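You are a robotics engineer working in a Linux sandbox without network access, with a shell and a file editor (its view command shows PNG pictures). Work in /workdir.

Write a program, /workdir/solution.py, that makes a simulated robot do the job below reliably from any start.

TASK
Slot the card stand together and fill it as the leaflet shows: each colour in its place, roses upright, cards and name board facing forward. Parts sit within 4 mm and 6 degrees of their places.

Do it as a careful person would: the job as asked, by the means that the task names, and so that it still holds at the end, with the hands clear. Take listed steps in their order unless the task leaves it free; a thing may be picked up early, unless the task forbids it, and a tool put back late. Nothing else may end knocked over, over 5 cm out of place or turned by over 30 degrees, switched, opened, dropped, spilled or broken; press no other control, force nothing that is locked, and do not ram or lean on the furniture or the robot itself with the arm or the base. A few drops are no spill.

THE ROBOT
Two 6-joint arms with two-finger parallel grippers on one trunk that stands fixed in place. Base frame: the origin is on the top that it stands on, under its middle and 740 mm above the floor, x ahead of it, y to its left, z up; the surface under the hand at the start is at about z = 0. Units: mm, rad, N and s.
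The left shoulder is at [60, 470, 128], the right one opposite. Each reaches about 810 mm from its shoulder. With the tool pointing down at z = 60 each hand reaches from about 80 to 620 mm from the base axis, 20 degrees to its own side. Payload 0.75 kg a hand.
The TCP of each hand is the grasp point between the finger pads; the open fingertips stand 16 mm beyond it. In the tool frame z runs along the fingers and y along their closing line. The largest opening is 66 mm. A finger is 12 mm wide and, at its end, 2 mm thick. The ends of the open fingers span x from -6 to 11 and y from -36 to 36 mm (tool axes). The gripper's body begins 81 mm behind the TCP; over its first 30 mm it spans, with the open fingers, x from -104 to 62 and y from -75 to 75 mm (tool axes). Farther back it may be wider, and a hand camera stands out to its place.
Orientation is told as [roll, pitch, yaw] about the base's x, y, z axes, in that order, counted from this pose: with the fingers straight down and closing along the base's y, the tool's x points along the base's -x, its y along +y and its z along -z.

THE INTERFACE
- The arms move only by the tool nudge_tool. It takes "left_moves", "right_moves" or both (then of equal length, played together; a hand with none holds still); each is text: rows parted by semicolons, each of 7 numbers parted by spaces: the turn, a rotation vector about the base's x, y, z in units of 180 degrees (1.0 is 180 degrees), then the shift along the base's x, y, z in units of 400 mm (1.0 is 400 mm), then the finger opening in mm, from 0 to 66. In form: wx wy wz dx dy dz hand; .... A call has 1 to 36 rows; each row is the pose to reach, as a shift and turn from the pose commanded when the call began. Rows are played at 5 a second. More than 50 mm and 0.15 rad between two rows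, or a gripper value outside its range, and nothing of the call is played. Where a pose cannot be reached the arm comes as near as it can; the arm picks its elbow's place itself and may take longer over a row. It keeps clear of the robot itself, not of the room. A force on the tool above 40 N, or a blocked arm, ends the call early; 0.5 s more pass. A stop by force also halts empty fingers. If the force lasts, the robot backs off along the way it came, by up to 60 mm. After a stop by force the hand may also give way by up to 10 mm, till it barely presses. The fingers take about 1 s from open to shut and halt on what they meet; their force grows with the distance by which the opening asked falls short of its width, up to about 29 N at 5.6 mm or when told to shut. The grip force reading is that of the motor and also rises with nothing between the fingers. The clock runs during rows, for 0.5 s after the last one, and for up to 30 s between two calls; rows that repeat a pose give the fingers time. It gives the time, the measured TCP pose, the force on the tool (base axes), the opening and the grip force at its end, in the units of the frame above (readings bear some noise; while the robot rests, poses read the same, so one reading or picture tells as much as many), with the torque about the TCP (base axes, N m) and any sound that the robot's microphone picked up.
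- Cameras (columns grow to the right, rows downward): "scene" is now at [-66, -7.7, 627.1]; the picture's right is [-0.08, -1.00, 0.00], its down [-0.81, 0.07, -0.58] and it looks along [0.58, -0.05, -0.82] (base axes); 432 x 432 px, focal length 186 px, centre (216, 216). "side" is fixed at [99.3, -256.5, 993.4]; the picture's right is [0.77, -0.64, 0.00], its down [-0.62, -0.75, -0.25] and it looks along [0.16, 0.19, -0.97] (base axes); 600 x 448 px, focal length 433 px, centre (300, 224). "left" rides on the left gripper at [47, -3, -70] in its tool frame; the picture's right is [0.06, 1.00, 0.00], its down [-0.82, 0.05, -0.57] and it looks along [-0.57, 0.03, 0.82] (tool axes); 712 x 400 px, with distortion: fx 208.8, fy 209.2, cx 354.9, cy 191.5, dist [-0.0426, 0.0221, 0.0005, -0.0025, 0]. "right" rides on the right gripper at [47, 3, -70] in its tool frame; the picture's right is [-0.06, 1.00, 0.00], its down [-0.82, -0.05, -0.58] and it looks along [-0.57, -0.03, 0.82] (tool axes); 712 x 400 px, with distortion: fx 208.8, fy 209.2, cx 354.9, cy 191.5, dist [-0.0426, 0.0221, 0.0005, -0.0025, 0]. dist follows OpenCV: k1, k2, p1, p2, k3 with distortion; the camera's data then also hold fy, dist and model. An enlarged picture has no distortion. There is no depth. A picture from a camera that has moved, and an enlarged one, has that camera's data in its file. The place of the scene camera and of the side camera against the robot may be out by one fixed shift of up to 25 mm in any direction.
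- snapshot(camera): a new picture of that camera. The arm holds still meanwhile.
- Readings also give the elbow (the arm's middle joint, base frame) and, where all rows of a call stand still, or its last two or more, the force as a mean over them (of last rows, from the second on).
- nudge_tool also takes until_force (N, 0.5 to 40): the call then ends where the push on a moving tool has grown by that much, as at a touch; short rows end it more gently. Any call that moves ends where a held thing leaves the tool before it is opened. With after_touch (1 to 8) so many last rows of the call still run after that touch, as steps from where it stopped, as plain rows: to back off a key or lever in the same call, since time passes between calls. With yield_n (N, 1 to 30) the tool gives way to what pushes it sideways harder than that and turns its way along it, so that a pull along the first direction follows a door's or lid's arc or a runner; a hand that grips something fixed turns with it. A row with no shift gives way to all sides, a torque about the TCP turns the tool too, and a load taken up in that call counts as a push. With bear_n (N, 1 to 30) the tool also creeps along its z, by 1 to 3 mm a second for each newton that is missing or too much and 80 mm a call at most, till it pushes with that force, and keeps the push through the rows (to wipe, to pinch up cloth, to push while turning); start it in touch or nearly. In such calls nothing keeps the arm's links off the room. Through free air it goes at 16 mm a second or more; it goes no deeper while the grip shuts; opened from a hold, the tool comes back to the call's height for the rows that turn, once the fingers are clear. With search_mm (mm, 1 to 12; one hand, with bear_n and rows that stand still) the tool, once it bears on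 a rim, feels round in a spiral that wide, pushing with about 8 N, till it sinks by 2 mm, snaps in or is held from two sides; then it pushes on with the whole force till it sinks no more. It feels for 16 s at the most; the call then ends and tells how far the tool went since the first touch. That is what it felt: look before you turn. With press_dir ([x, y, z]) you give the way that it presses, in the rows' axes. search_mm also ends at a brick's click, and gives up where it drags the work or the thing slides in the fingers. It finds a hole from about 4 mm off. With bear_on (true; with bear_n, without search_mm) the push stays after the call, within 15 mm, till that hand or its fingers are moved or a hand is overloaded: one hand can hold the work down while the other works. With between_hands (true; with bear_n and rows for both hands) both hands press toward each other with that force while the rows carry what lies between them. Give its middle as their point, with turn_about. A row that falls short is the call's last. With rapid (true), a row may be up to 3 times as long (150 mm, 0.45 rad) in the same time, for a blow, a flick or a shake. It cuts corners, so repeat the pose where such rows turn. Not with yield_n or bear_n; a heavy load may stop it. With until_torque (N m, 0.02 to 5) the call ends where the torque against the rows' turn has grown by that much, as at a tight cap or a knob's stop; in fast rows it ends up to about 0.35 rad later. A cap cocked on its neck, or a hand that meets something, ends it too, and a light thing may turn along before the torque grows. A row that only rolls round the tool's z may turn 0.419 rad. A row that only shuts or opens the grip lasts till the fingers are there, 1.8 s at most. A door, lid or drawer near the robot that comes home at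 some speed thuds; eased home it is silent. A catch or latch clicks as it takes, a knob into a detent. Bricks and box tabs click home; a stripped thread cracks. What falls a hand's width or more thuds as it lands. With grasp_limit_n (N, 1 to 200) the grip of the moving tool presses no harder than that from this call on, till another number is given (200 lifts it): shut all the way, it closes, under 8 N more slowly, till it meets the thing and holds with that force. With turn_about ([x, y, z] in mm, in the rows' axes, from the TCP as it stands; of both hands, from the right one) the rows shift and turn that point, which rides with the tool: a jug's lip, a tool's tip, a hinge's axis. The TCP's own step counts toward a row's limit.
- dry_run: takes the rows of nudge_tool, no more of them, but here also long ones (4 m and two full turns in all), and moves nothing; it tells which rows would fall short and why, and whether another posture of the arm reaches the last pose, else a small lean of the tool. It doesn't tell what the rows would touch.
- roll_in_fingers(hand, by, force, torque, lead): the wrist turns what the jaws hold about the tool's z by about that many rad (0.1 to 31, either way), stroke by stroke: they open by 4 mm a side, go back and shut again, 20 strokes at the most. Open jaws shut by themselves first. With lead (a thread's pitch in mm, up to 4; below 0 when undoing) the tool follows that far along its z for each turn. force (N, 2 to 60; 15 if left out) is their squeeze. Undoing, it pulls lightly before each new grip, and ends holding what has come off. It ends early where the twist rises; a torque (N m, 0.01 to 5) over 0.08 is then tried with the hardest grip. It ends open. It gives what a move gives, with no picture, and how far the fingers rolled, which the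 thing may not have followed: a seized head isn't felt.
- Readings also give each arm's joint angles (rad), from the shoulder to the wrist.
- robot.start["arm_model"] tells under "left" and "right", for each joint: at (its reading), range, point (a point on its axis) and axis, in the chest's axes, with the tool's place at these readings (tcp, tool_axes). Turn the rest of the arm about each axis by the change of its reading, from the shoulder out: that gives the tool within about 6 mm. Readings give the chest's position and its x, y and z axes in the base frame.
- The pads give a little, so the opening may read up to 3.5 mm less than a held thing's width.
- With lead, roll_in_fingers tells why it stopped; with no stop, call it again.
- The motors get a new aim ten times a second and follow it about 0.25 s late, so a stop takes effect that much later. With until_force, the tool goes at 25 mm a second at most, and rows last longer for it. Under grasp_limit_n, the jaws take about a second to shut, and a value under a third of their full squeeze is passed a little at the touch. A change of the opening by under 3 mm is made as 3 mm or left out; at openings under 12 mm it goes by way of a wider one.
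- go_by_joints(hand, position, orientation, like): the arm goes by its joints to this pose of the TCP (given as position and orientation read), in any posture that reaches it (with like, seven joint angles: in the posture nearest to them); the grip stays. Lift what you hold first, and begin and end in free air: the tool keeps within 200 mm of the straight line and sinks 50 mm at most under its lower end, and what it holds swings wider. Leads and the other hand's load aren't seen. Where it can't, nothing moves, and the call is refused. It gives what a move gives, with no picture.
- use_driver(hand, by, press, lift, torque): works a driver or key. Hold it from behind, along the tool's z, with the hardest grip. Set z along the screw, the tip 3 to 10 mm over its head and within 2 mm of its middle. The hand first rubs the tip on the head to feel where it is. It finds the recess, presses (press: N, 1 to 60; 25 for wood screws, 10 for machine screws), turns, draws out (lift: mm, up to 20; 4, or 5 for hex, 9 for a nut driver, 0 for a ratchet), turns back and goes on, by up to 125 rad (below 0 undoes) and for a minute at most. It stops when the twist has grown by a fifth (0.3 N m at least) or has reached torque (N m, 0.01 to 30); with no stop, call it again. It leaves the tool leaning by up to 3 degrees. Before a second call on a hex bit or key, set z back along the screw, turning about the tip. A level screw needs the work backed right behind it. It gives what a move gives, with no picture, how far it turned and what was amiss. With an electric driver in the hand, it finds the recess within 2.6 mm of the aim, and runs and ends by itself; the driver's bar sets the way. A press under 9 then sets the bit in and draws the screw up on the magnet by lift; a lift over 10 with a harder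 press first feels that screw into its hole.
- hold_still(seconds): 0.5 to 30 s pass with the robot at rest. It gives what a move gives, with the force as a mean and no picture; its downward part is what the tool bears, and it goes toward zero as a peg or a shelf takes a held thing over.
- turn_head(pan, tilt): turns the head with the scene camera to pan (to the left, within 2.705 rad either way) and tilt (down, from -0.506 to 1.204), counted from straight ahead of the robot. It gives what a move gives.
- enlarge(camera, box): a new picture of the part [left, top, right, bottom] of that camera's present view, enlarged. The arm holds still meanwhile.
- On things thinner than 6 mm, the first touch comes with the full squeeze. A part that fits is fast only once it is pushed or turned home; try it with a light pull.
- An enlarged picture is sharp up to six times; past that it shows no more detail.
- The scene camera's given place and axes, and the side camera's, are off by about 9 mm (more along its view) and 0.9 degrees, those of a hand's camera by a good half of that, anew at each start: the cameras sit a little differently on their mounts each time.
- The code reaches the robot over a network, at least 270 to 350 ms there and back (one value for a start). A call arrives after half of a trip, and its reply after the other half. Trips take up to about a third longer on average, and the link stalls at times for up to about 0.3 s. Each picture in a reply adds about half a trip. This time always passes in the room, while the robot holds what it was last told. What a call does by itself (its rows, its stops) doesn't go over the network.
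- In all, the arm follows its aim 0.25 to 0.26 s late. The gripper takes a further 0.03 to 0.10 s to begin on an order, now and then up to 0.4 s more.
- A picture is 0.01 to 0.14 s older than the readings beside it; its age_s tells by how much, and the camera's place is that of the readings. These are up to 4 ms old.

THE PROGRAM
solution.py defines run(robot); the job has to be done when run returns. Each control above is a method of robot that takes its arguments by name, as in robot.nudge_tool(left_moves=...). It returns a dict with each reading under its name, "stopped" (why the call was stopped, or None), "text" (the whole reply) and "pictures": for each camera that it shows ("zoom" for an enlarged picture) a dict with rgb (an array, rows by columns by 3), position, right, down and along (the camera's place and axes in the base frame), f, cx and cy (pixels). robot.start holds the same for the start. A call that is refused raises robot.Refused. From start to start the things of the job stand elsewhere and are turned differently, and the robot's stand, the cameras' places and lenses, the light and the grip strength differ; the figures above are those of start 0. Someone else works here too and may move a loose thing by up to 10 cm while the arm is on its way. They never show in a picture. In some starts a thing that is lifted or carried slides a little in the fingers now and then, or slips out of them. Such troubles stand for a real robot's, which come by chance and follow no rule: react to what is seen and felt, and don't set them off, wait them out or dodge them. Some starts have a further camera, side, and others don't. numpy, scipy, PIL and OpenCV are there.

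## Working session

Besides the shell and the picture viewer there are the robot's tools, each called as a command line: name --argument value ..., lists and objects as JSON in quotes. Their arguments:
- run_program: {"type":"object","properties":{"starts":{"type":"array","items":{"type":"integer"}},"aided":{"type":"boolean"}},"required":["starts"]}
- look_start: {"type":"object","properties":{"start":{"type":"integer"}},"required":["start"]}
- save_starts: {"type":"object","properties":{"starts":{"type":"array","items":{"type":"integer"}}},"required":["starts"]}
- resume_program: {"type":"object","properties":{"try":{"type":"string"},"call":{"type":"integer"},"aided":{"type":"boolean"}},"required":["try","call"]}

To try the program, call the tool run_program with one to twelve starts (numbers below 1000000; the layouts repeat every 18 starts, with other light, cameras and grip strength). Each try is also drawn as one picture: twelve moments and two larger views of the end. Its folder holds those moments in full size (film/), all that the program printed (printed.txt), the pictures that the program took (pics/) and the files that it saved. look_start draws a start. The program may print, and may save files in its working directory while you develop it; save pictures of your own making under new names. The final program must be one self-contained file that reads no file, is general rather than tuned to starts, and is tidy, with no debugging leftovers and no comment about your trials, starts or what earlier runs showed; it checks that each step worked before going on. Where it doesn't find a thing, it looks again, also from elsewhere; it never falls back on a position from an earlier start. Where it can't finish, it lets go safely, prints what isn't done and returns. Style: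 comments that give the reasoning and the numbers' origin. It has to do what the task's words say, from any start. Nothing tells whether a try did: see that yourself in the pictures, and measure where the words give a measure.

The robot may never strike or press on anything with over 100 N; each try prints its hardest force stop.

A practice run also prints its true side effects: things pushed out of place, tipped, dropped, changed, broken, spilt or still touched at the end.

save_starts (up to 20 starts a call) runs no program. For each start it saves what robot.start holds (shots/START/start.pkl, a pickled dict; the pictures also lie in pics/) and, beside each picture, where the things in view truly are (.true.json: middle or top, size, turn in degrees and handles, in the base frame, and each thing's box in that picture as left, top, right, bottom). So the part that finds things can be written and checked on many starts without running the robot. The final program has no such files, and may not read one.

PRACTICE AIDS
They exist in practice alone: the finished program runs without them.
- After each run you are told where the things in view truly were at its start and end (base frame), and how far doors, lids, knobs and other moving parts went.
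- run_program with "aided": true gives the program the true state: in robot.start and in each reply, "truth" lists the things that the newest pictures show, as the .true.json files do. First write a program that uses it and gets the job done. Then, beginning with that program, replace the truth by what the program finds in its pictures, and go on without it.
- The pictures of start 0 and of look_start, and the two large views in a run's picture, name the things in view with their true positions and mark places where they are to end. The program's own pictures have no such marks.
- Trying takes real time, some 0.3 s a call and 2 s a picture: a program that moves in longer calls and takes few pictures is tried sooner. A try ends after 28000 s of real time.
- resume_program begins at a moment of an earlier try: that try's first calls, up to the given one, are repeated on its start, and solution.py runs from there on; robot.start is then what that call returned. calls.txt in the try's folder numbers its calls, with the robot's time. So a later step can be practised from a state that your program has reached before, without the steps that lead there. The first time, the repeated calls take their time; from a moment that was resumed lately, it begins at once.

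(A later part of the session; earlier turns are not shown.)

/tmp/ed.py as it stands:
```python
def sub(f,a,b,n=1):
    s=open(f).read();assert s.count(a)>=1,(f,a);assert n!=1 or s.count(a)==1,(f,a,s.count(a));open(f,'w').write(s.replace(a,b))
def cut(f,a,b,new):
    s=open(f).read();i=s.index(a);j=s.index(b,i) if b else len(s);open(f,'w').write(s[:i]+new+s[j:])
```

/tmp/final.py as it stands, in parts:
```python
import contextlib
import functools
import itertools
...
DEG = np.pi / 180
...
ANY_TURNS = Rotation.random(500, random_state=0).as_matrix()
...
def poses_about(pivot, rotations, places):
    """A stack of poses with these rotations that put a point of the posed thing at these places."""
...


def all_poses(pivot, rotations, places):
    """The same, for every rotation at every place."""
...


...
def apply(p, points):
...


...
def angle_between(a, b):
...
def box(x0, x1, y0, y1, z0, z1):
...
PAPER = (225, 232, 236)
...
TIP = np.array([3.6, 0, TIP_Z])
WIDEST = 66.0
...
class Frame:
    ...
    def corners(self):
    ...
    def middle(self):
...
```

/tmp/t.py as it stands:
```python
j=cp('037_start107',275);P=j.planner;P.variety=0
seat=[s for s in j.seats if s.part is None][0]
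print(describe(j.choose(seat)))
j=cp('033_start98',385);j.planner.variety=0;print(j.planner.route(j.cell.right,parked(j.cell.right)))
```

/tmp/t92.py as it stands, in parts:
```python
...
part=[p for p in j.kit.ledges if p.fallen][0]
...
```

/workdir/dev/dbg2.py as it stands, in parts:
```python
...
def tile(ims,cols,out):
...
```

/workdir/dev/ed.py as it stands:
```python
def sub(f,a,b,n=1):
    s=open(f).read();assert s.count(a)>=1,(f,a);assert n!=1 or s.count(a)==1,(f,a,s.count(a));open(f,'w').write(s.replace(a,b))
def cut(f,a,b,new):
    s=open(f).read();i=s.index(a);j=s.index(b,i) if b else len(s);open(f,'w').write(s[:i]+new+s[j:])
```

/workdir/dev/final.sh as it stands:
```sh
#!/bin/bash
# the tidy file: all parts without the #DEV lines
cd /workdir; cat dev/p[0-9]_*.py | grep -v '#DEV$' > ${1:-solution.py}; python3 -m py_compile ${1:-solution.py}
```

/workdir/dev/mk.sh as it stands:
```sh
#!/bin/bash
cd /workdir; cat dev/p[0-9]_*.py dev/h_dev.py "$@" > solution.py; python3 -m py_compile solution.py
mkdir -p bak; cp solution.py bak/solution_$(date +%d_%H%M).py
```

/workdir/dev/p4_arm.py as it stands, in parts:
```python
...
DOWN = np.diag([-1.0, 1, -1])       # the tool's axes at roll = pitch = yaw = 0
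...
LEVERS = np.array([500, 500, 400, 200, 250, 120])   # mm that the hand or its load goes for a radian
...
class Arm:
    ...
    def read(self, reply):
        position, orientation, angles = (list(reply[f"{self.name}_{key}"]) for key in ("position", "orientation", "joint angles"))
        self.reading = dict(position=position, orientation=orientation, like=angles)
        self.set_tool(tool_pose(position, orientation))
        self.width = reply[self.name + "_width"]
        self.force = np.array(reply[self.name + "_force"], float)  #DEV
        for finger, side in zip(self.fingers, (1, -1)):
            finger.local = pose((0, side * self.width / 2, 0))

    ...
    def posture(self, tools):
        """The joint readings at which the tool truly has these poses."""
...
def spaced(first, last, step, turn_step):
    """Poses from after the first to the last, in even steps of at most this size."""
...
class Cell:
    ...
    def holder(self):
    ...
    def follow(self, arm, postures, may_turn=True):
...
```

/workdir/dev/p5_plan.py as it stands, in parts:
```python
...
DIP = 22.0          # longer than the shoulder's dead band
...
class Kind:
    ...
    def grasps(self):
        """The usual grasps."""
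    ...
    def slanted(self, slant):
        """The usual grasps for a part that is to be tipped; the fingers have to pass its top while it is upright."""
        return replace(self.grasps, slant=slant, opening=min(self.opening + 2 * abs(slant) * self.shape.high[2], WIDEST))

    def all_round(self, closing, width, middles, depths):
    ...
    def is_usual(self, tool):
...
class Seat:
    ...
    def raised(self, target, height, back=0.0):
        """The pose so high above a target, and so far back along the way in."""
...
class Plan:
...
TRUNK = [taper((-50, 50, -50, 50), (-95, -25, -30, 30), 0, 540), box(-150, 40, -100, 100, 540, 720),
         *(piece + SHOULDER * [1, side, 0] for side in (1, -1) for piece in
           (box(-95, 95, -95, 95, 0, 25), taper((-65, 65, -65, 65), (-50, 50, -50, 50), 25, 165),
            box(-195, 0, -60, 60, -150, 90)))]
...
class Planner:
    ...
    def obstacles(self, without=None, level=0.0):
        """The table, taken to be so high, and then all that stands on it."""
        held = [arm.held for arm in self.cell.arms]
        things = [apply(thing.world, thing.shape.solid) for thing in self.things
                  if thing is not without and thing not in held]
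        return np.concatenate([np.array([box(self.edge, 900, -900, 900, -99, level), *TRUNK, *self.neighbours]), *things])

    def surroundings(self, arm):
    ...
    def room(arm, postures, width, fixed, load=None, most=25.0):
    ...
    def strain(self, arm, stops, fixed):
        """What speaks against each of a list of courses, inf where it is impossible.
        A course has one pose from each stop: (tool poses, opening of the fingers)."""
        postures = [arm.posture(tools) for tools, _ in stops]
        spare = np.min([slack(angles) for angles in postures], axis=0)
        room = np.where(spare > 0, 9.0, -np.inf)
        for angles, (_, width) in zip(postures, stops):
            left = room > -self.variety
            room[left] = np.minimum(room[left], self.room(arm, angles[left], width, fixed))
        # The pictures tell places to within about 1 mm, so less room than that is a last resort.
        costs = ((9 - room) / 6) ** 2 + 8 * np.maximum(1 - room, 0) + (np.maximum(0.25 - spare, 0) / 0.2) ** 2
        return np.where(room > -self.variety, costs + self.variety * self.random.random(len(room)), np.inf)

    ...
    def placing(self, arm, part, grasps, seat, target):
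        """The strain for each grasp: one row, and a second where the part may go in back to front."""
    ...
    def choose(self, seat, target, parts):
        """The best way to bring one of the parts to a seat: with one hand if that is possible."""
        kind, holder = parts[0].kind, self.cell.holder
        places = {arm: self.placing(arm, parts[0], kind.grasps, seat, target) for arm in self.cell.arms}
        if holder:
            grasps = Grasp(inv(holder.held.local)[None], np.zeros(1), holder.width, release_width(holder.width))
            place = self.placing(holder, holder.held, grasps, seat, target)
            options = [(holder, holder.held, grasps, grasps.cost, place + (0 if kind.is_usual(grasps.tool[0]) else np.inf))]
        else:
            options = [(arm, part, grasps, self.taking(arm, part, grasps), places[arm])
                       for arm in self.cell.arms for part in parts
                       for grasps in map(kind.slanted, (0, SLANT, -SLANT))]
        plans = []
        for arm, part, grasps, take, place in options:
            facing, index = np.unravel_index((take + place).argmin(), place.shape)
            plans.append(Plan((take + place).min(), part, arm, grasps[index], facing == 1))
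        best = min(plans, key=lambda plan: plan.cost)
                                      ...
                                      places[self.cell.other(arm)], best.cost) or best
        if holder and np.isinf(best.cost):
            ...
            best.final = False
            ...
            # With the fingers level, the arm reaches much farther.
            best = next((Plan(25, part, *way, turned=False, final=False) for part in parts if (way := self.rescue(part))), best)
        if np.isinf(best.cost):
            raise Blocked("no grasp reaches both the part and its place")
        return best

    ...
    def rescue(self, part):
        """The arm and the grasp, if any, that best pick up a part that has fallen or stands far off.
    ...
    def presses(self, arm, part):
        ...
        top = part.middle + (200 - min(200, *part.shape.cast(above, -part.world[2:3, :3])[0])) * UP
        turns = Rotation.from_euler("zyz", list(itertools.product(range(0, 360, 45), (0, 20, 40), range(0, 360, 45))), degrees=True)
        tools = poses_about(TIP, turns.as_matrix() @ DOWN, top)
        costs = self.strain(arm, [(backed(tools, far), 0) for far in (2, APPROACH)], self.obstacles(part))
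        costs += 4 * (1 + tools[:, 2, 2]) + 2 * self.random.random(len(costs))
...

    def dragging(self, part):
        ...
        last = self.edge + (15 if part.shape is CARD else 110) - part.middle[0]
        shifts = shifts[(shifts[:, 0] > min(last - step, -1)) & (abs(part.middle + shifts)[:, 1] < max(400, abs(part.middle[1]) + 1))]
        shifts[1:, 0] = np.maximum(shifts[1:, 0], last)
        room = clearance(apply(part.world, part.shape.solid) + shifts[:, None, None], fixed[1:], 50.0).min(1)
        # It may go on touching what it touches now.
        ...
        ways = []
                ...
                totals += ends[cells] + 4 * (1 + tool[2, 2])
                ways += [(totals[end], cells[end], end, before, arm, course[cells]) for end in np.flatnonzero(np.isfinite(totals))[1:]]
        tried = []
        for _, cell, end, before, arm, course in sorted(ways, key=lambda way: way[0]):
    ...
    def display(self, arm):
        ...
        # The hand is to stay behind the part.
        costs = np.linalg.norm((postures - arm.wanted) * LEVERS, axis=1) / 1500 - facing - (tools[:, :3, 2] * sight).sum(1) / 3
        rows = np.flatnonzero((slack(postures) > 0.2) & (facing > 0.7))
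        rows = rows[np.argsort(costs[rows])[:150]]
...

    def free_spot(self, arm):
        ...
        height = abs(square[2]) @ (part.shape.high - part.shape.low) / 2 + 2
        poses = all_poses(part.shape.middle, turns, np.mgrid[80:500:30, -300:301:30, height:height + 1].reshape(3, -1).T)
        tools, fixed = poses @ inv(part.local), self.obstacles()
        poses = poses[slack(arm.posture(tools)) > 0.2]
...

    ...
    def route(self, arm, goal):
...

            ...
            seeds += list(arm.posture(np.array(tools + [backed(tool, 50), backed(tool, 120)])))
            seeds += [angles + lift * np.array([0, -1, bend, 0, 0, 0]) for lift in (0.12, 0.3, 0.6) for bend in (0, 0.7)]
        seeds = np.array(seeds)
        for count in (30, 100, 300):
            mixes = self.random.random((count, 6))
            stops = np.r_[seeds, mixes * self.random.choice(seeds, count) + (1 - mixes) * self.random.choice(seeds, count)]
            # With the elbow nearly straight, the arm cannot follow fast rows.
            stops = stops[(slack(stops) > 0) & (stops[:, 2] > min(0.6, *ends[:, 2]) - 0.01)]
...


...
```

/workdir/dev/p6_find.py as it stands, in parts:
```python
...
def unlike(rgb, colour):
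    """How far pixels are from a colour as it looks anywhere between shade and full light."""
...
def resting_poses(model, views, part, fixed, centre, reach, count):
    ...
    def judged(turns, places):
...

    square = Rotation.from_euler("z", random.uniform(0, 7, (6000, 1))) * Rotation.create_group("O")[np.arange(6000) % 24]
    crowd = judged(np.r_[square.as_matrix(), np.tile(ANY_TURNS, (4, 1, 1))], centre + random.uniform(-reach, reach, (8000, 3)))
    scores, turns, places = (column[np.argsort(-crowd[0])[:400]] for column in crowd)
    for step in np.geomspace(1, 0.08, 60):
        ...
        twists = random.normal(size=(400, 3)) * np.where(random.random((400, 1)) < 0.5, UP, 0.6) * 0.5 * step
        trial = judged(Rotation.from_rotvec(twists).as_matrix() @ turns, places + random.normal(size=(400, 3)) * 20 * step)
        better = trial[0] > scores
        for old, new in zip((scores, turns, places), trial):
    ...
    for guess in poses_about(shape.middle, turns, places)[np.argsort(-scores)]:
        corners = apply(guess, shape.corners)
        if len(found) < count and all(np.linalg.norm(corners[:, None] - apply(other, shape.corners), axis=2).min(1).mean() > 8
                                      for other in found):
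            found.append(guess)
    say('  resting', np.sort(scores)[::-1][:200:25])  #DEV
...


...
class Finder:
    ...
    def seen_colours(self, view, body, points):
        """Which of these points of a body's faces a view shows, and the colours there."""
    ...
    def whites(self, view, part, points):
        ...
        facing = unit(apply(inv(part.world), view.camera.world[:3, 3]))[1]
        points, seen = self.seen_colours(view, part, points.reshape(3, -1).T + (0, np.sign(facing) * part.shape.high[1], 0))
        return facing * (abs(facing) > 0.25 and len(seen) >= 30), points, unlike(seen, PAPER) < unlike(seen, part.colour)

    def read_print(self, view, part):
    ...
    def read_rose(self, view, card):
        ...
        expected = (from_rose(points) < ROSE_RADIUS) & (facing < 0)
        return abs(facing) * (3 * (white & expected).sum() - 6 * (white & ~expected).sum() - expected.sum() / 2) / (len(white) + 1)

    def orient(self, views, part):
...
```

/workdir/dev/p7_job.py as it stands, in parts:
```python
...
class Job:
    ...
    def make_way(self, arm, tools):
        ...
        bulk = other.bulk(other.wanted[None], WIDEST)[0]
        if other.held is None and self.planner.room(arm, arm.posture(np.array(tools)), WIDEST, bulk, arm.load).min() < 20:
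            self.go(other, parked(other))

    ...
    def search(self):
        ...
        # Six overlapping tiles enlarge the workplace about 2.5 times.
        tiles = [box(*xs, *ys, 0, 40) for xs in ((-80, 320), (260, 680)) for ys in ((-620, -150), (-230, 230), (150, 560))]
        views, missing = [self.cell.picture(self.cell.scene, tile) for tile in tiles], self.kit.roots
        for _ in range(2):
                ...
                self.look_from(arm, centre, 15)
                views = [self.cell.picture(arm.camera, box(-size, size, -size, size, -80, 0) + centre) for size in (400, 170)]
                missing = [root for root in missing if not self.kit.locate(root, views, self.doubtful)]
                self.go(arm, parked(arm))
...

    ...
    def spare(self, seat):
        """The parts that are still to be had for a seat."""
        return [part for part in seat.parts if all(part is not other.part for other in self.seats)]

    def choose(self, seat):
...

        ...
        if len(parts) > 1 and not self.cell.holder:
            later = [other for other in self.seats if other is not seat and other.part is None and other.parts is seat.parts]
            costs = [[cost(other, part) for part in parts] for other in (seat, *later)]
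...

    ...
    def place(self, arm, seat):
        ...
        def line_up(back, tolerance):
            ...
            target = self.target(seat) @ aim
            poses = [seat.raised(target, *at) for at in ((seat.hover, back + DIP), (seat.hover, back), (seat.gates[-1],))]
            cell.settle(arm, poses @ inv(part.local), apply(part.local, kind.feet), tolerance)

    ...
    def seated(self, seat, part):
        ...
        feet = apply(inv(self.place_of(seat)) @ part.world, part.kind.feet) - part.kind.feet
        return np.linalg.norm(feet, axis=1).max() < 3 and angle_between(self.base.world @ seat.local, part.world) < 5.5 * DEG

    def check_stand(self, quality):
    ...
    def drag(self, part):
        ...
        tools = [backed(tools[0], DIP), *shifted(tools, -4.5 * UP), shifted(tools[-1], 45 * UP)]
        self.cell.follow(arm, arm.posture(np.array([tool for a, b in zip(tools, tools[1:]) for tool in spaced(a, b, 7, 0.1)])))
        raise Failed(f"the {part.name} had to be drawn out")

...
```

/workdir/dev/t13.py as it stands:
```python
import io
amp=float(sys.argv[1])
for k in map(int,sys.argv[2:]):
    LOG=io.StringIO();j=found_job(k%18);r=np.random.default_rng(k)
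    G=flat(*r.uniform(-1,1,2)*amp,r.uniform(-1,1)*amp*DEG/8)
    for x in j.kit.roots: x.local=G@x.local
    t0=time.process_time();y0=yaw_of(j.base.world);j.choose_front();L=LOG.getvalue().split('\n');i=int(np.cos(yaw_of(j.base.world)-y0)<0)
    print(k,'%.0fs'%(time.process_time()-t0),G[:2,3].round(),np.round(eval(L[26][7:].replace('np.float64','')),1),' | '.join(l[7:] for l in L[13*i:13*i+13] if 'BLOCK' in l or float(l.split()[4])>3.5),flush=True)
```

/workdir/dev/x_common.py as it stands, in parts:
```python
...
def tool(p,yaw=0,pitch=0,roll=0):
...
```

```bash
cd /workdir/dev; cat > e1.py <<'E'
from ed import *
f='p4_arm.py'
sub(f,'''        position, orientation, angles = (list(reply[f"{self.name}_{key}"]) for key in ("position", "orientation", "joint angles"))
''','''        position, orientation, angles = (list(reply[f"{self.name}_{key}"])
                                         for key in ("position", "orientation", "joint angles"))
''')
f='p5_plan.py'
sub(f,"""        return replace(self.grasps, slant=slant, opening=min(self.opening + 2 * abs(slant) * self.shape.high[2], WIDEST))
""","""        opening = min(self.opening + 2 * abs(slant) * self.shape.high[2], WIDEST)
        return replace(self.grasps, slant=slant, opening=opening)
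""")
sub(f,"""        return np.concatenate([np.array([box(self.edge, 900, -900, 900, -99, level), *TRUNK, *self.neighbours]), *things])
""","""        return np.concatenate([[box(self.edge, 900, -900, 900, -99, level), *TRUNK, *self.neighbours], *things])
""")
sub(f,"""            place = self.placing(holder, holder.held, grasps, seat, target)
            options = [(holder, holder.held, grasps, grasps.cost, place + (0 if kind.is_usual(grasps.tool[0]) else np.inf))]
""","""            unfit = 0 if kind.is_usual(grasps.tool[0]) else np.inf
            place = self.placing(holder, holder.held, grasps, seat, target) + unfit
            options = [(holder, holder.held, grasps, grasps.cost, place)]
""")
sub(f,"""            best = next((Plan(25, part, *way, turned=False, final=False) for part in parts if (way := self.rescue(part))), best)
""","""            ways = ((part, self.rescue(part)) for part in parts)
            best = next((Plan(25, part, *way, turned=False, final=False) for part, way in ways if way), best)
""")
sub(f,"""        turns = Rotation.from_euler("zyz", list(itertools.product(range(0, 360, 45), (0, 20, 40), range(0, 360, 45))), degrees=True)
        tools = poses_about(TIP, turns.as_matrix() @ DOWN, top)
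""","""        angles = list(itertools.product(range(0, 360, 45), (0, 20, 40), range(0, 360, 45)))
        tools = poses_about(TIP, Rotation.from_euler("zyz", angles, degrees=True).as_matrix() @ DOWN, top)
""")
sub(f,"""        shifts = shifts[(shifts[:, 0] > min(last - step, -1)) & (abs(part.middle + shifts)[:, 1] < max(400, abs(part.middle[1]) + 1))]
""","""        shifts = shifts[(shifts[:, 0] > min(last - step, -1))
                        & (abs(part.middle + shifts)[:, 1] < max(400, abs(part.middle[1]) + 1))]
""")
sub(f,"""arm, course[cells]) for end in np.flatnonzero""","""arm, course[cells])
                         for end in np.flatnonzero""")
sub(f,"""        costs = np.linalg.norm((postures - arm.wanted) * LEVERS, axis=1) / 1500 - facing - (tools[:, :3, 2] * sight).sum(1) / 3
""","""        behind = (tools[:, :3, 2] * sight).sum(1)
        costs = np.linalg.norm((postures - arm.wanted) * LEVERS, axis=1) / 1500 - facing - behind / 3
""")
sub(f,"""        poses = all_poses(part.shape.middle, turns, np.mgrid[80:500:30, -300:301:30, height:height + 1].reshape(3, -1).T)
""","""        places = np.mgrid[80:500:30, -300:301:30, height:height + 1].reshape(3, -1).T
        poses = all_poses(part.shape.middle, turns, places)
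""")
sub(f,"""bend, 0, 0, 0]) for lift in""","""bend, 0, 0, 0])
                      for lift in""")
sub(f,"""            mixes = self.random.random((count, 6))
            stops = np.r_[seeds, mixes * self.random.choice(seeds, count) + (1 - mixes) * self.random.choice(seeds, count)]
""","""            first, second = self.random.choice(seeds, (2, count))
            stops = np.r_[seeds, first + (second - first) * self.random.random((count, 6))]
""")
f='p6_find.py'
sub(f,"""    square = Rotation.from_euler("z", random.uniform(0, 7, (6000, 1))) * Rotation.create_group("O")[np.arange(6000) % 24]
    crowd = judged(np.r_[square.as_matrix(), np.tile(ANY_TURNS, (4, 1, 1))], centre + random.uniform(-reach, reach, (8000, 3)))
""","""    # Three guesses in four lie flat on one of the part's sides.
    sides = Rotation.create_group("O")[np.arange(6000) % 24]
    square = Rotation.from_euler("z", random.uniform(0, 2 * np.pi, (6000, 1))) * sides
    crowd = judged(np.r_[square.as_matrix(), np.tile(ANY_TURNS, (4, 1, 1))],
                   centre + random.uniform(-reach, reach, (8000, 3)))
""")
sub(f,"""@ turns, places + random.normal(size=(400, 3)) * 20 * step)""","""@ turns,
                       places + random.normal(size=(400, 3)) * 20 * step)""")
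sub(f,"""        corners = apply(guess, shape.corners)
        if len(found) < count and all(np.linalg.norm(corners[:, None] - apply(other, shape.corners), axis=2).min(1).mean() > 8
                                      for other in found):
""","""        steps = (apply(guess, shape.corners)[:, None] - apply(other, shape.corners) for other in found)
        if len(found) < count and all(np.linalg.norm(step, axis=2).min(1).mean() > 8 for step in steps):
""")
sub(f,"""        points, seen = self.seen_colours(view, part, points.reshape(3, -1).T + (0, np.sign(facing) * part.shape.high[1], 0))
        return facing * (abs(facing) > 0.25 and len(seen) >= 30), points, unlike(seen, PAPER) < unlike(seen, part.colour)
""","""        face = points.reshape(3, -1).T + (0, np.sign(facing) * part.shape.high[1], 0)
        points, seen = self.seen_colours(view, part, face)
        white = unlike(seen, PAPER) < unlike(seen, part.colour)
        return facing * (abs(facing) > 0.25 and len(seen) >= 30), points, white
""")
sub(f,"""        return abs(facing) * (3 * (white & expected).sum() - 6 * (white & ~expected).sum() - expected.sum() / 2) / (len(white) + 1)
""","""        agreement = 3 * (white & expected).sum() - 6 * (white & ~expected).sum() - expected.sum() / 2
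        return abs(facing) * agreement / (len(white) + 1)
""")
f='p7_job.py'
sub(f,"""        if other.held is None and self.planner.room(arm, arm.posture(np.array(tools)), WIDEST, bulk, arm.load).min() < 20:
""","""        room = self.planner.room(arm, arm.posture(np.array(tools)), WIDEST, bulk, arm.load)
        if other.held is None and room.min() < 20:
""")
sub(f,"""((-80, 320), (260, 680)) for ys""","""((-80, 320), (260, 680))
                 for ys""")
sub(f,"""+ centre) for size in (400, 170)]""","""+ centre)
                         for size in (400, 170)]""")
sub(f,"""in self.seats if other is not seat and other.part is None and other.parts""","""in self.seats
                     if other is not seat and other.part is None and other.parts""")
sub(f,"""            poses = [seat.raised(target, *at) for at in ((seat.hover, back + DIP), (seat.hover, back), (seat.gates[-1],))]
""","""            poses = [seat.raised(target, seat.hover, back + DIP), seat.raised(target, seat.hover, back),
                     seat.raised(target, seat.gates[-1])]
""")
sub(f,"""        return np.linalg.norm(feet, axis=1).max() < 3 and angle_between(self.base.world @ seat.local, part.world) < 5.5 * DEG
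""","""        askew = angle_between(self.base.world @ seat.local, part.world)
        return np.linalg.norm(feet, axis=1).max() < 3 and askew < 5.5 * DEG
""")
sub(f,"""        self.cell.follow(arm, arm.posture(np.array([tool for a, b in zip(tools, tools[1:]) for tool in spaced(a, b, 7, 0.1)])))
""","""        course = [tool for a, b in zip(tools, tools[1:]) for tool in spaced(a, b, 7, 0.1)]
        self.cell.follow(arm, arm.posture(np.array(course)))
""")
sub('p1_geom.py',"import contextlib\n",'''"""Slots the card stand together and fills it as its leaflet shows.

The slots leave 0.4 mm of play a side, while the arms' readings are out by some millimetres and
degrees. So the program keeps a model of all parts, arms and cameras, and fits its edges to
enlarged pictures before and after each step:

1. With the arms parked, the scene camera finds the base, the parts and the blocks that hold them.
2. Each hand's camera looks at these from three postures, which tells that arm's errors.
3. For each step of the leaflet, a grasp is chosen with which one hand reaches both the part and
   its place; failing that, the part changes hands in mid-air.
4. The other hand's camera watches while the part is lined up and lowered. A part that catches
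   is lifted and lined up again; one that has gone in is checked where it sits.
5. After any setback the hands draw back and everything is looked for afresh, fallen parts too.
"""

import contextlib
''')
E
python3 e1.py; ./final.sh /tmp/final.py; python3 /tmp/unused.py; cd ..; dev/run.sh dev/t13.py 0 8 5; dev/run.sh /tmp/t92.py 2>&1 | tail -12 | cut -c1-150; dev/mk.sh
```

```text
once: ['__len__', 'would', 'which', 'run']
attrs set()
undefined set()
8 19s [-0.  0.] [14.7 12.9] purple card r 5.6 17/81/50 | red card l 4.3 -34/77/-30>34/77/10@[350   0  65]
5 13s [0. 0.] [28.4 15.5] right panel l 9.6 20/62/-30s>52/85/20@[ 280 -110   51]
    print(P.rescue(part))
          ~~~~~~~~^^^^^^
  File "/tmp/_t_13660.py", line 1438, in rescue
    ways = [(self.taking(arm, part, grasps) + extra, arm, grasps) for arm in self.cell.arms for extra, grasps in
             ~~~~~~~~~~~^^^^^^^^^^^^^^^^^^^
  File "/tmp/_t_13660.py", line 1348, in taking
    return self.strain(arm, stops, self.obstacles(part)) + grasps.cost + 4 * (grasps.slant != 0)
           ~~~~~~~~~~~^^^^^^^^^^^^^^^^^^^^^^^^^^^^^^^^^^
  File "/tmp/_t_13660.py", line 1337, in strain
    left = room > -self.variety
                   ^^^^^^^^^^^^
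AttributeError: 'Planner' object has no attribute 'variety'
```

```bash
cd /workdir/dev; cat > e1.py <<'E'
from ed import *
sub('p5_plan.py',"""        costs = ((9 - room) / 6) ** 2 + 8 * np.maximum(1 - room, 0) + (np.maximum(0.25 - spare, 0) / 0.2) ** 2
""","""        costs = ((9 - room) / 6) ** 2 + np.where(room < 1, 8 - 4 * room, 0) + (np.maximum(0.25 - spare, 0) / 0.2) ** 2
""")
E
python3 e1.py; cd ..; dev/run.sh dev/t13.py 0 8 & dev/run.sh /tmp/t.py; wait; dev/mk.sh
```

```text
r 6.4 0/21/0
[[ 1.72  0.13  1.62 -0.88  1.6   1.75]
 [-0.12 -0.33  1.57  0.    1.91 -0.12]]
8 21s [-0.  0.] [14.7 11.4] purple card l 4.1 -34/77/-20>34/77/20@[420   0  65] | red card l 4.3 -34/77/-30>34/77/10@[350   0  65]
```

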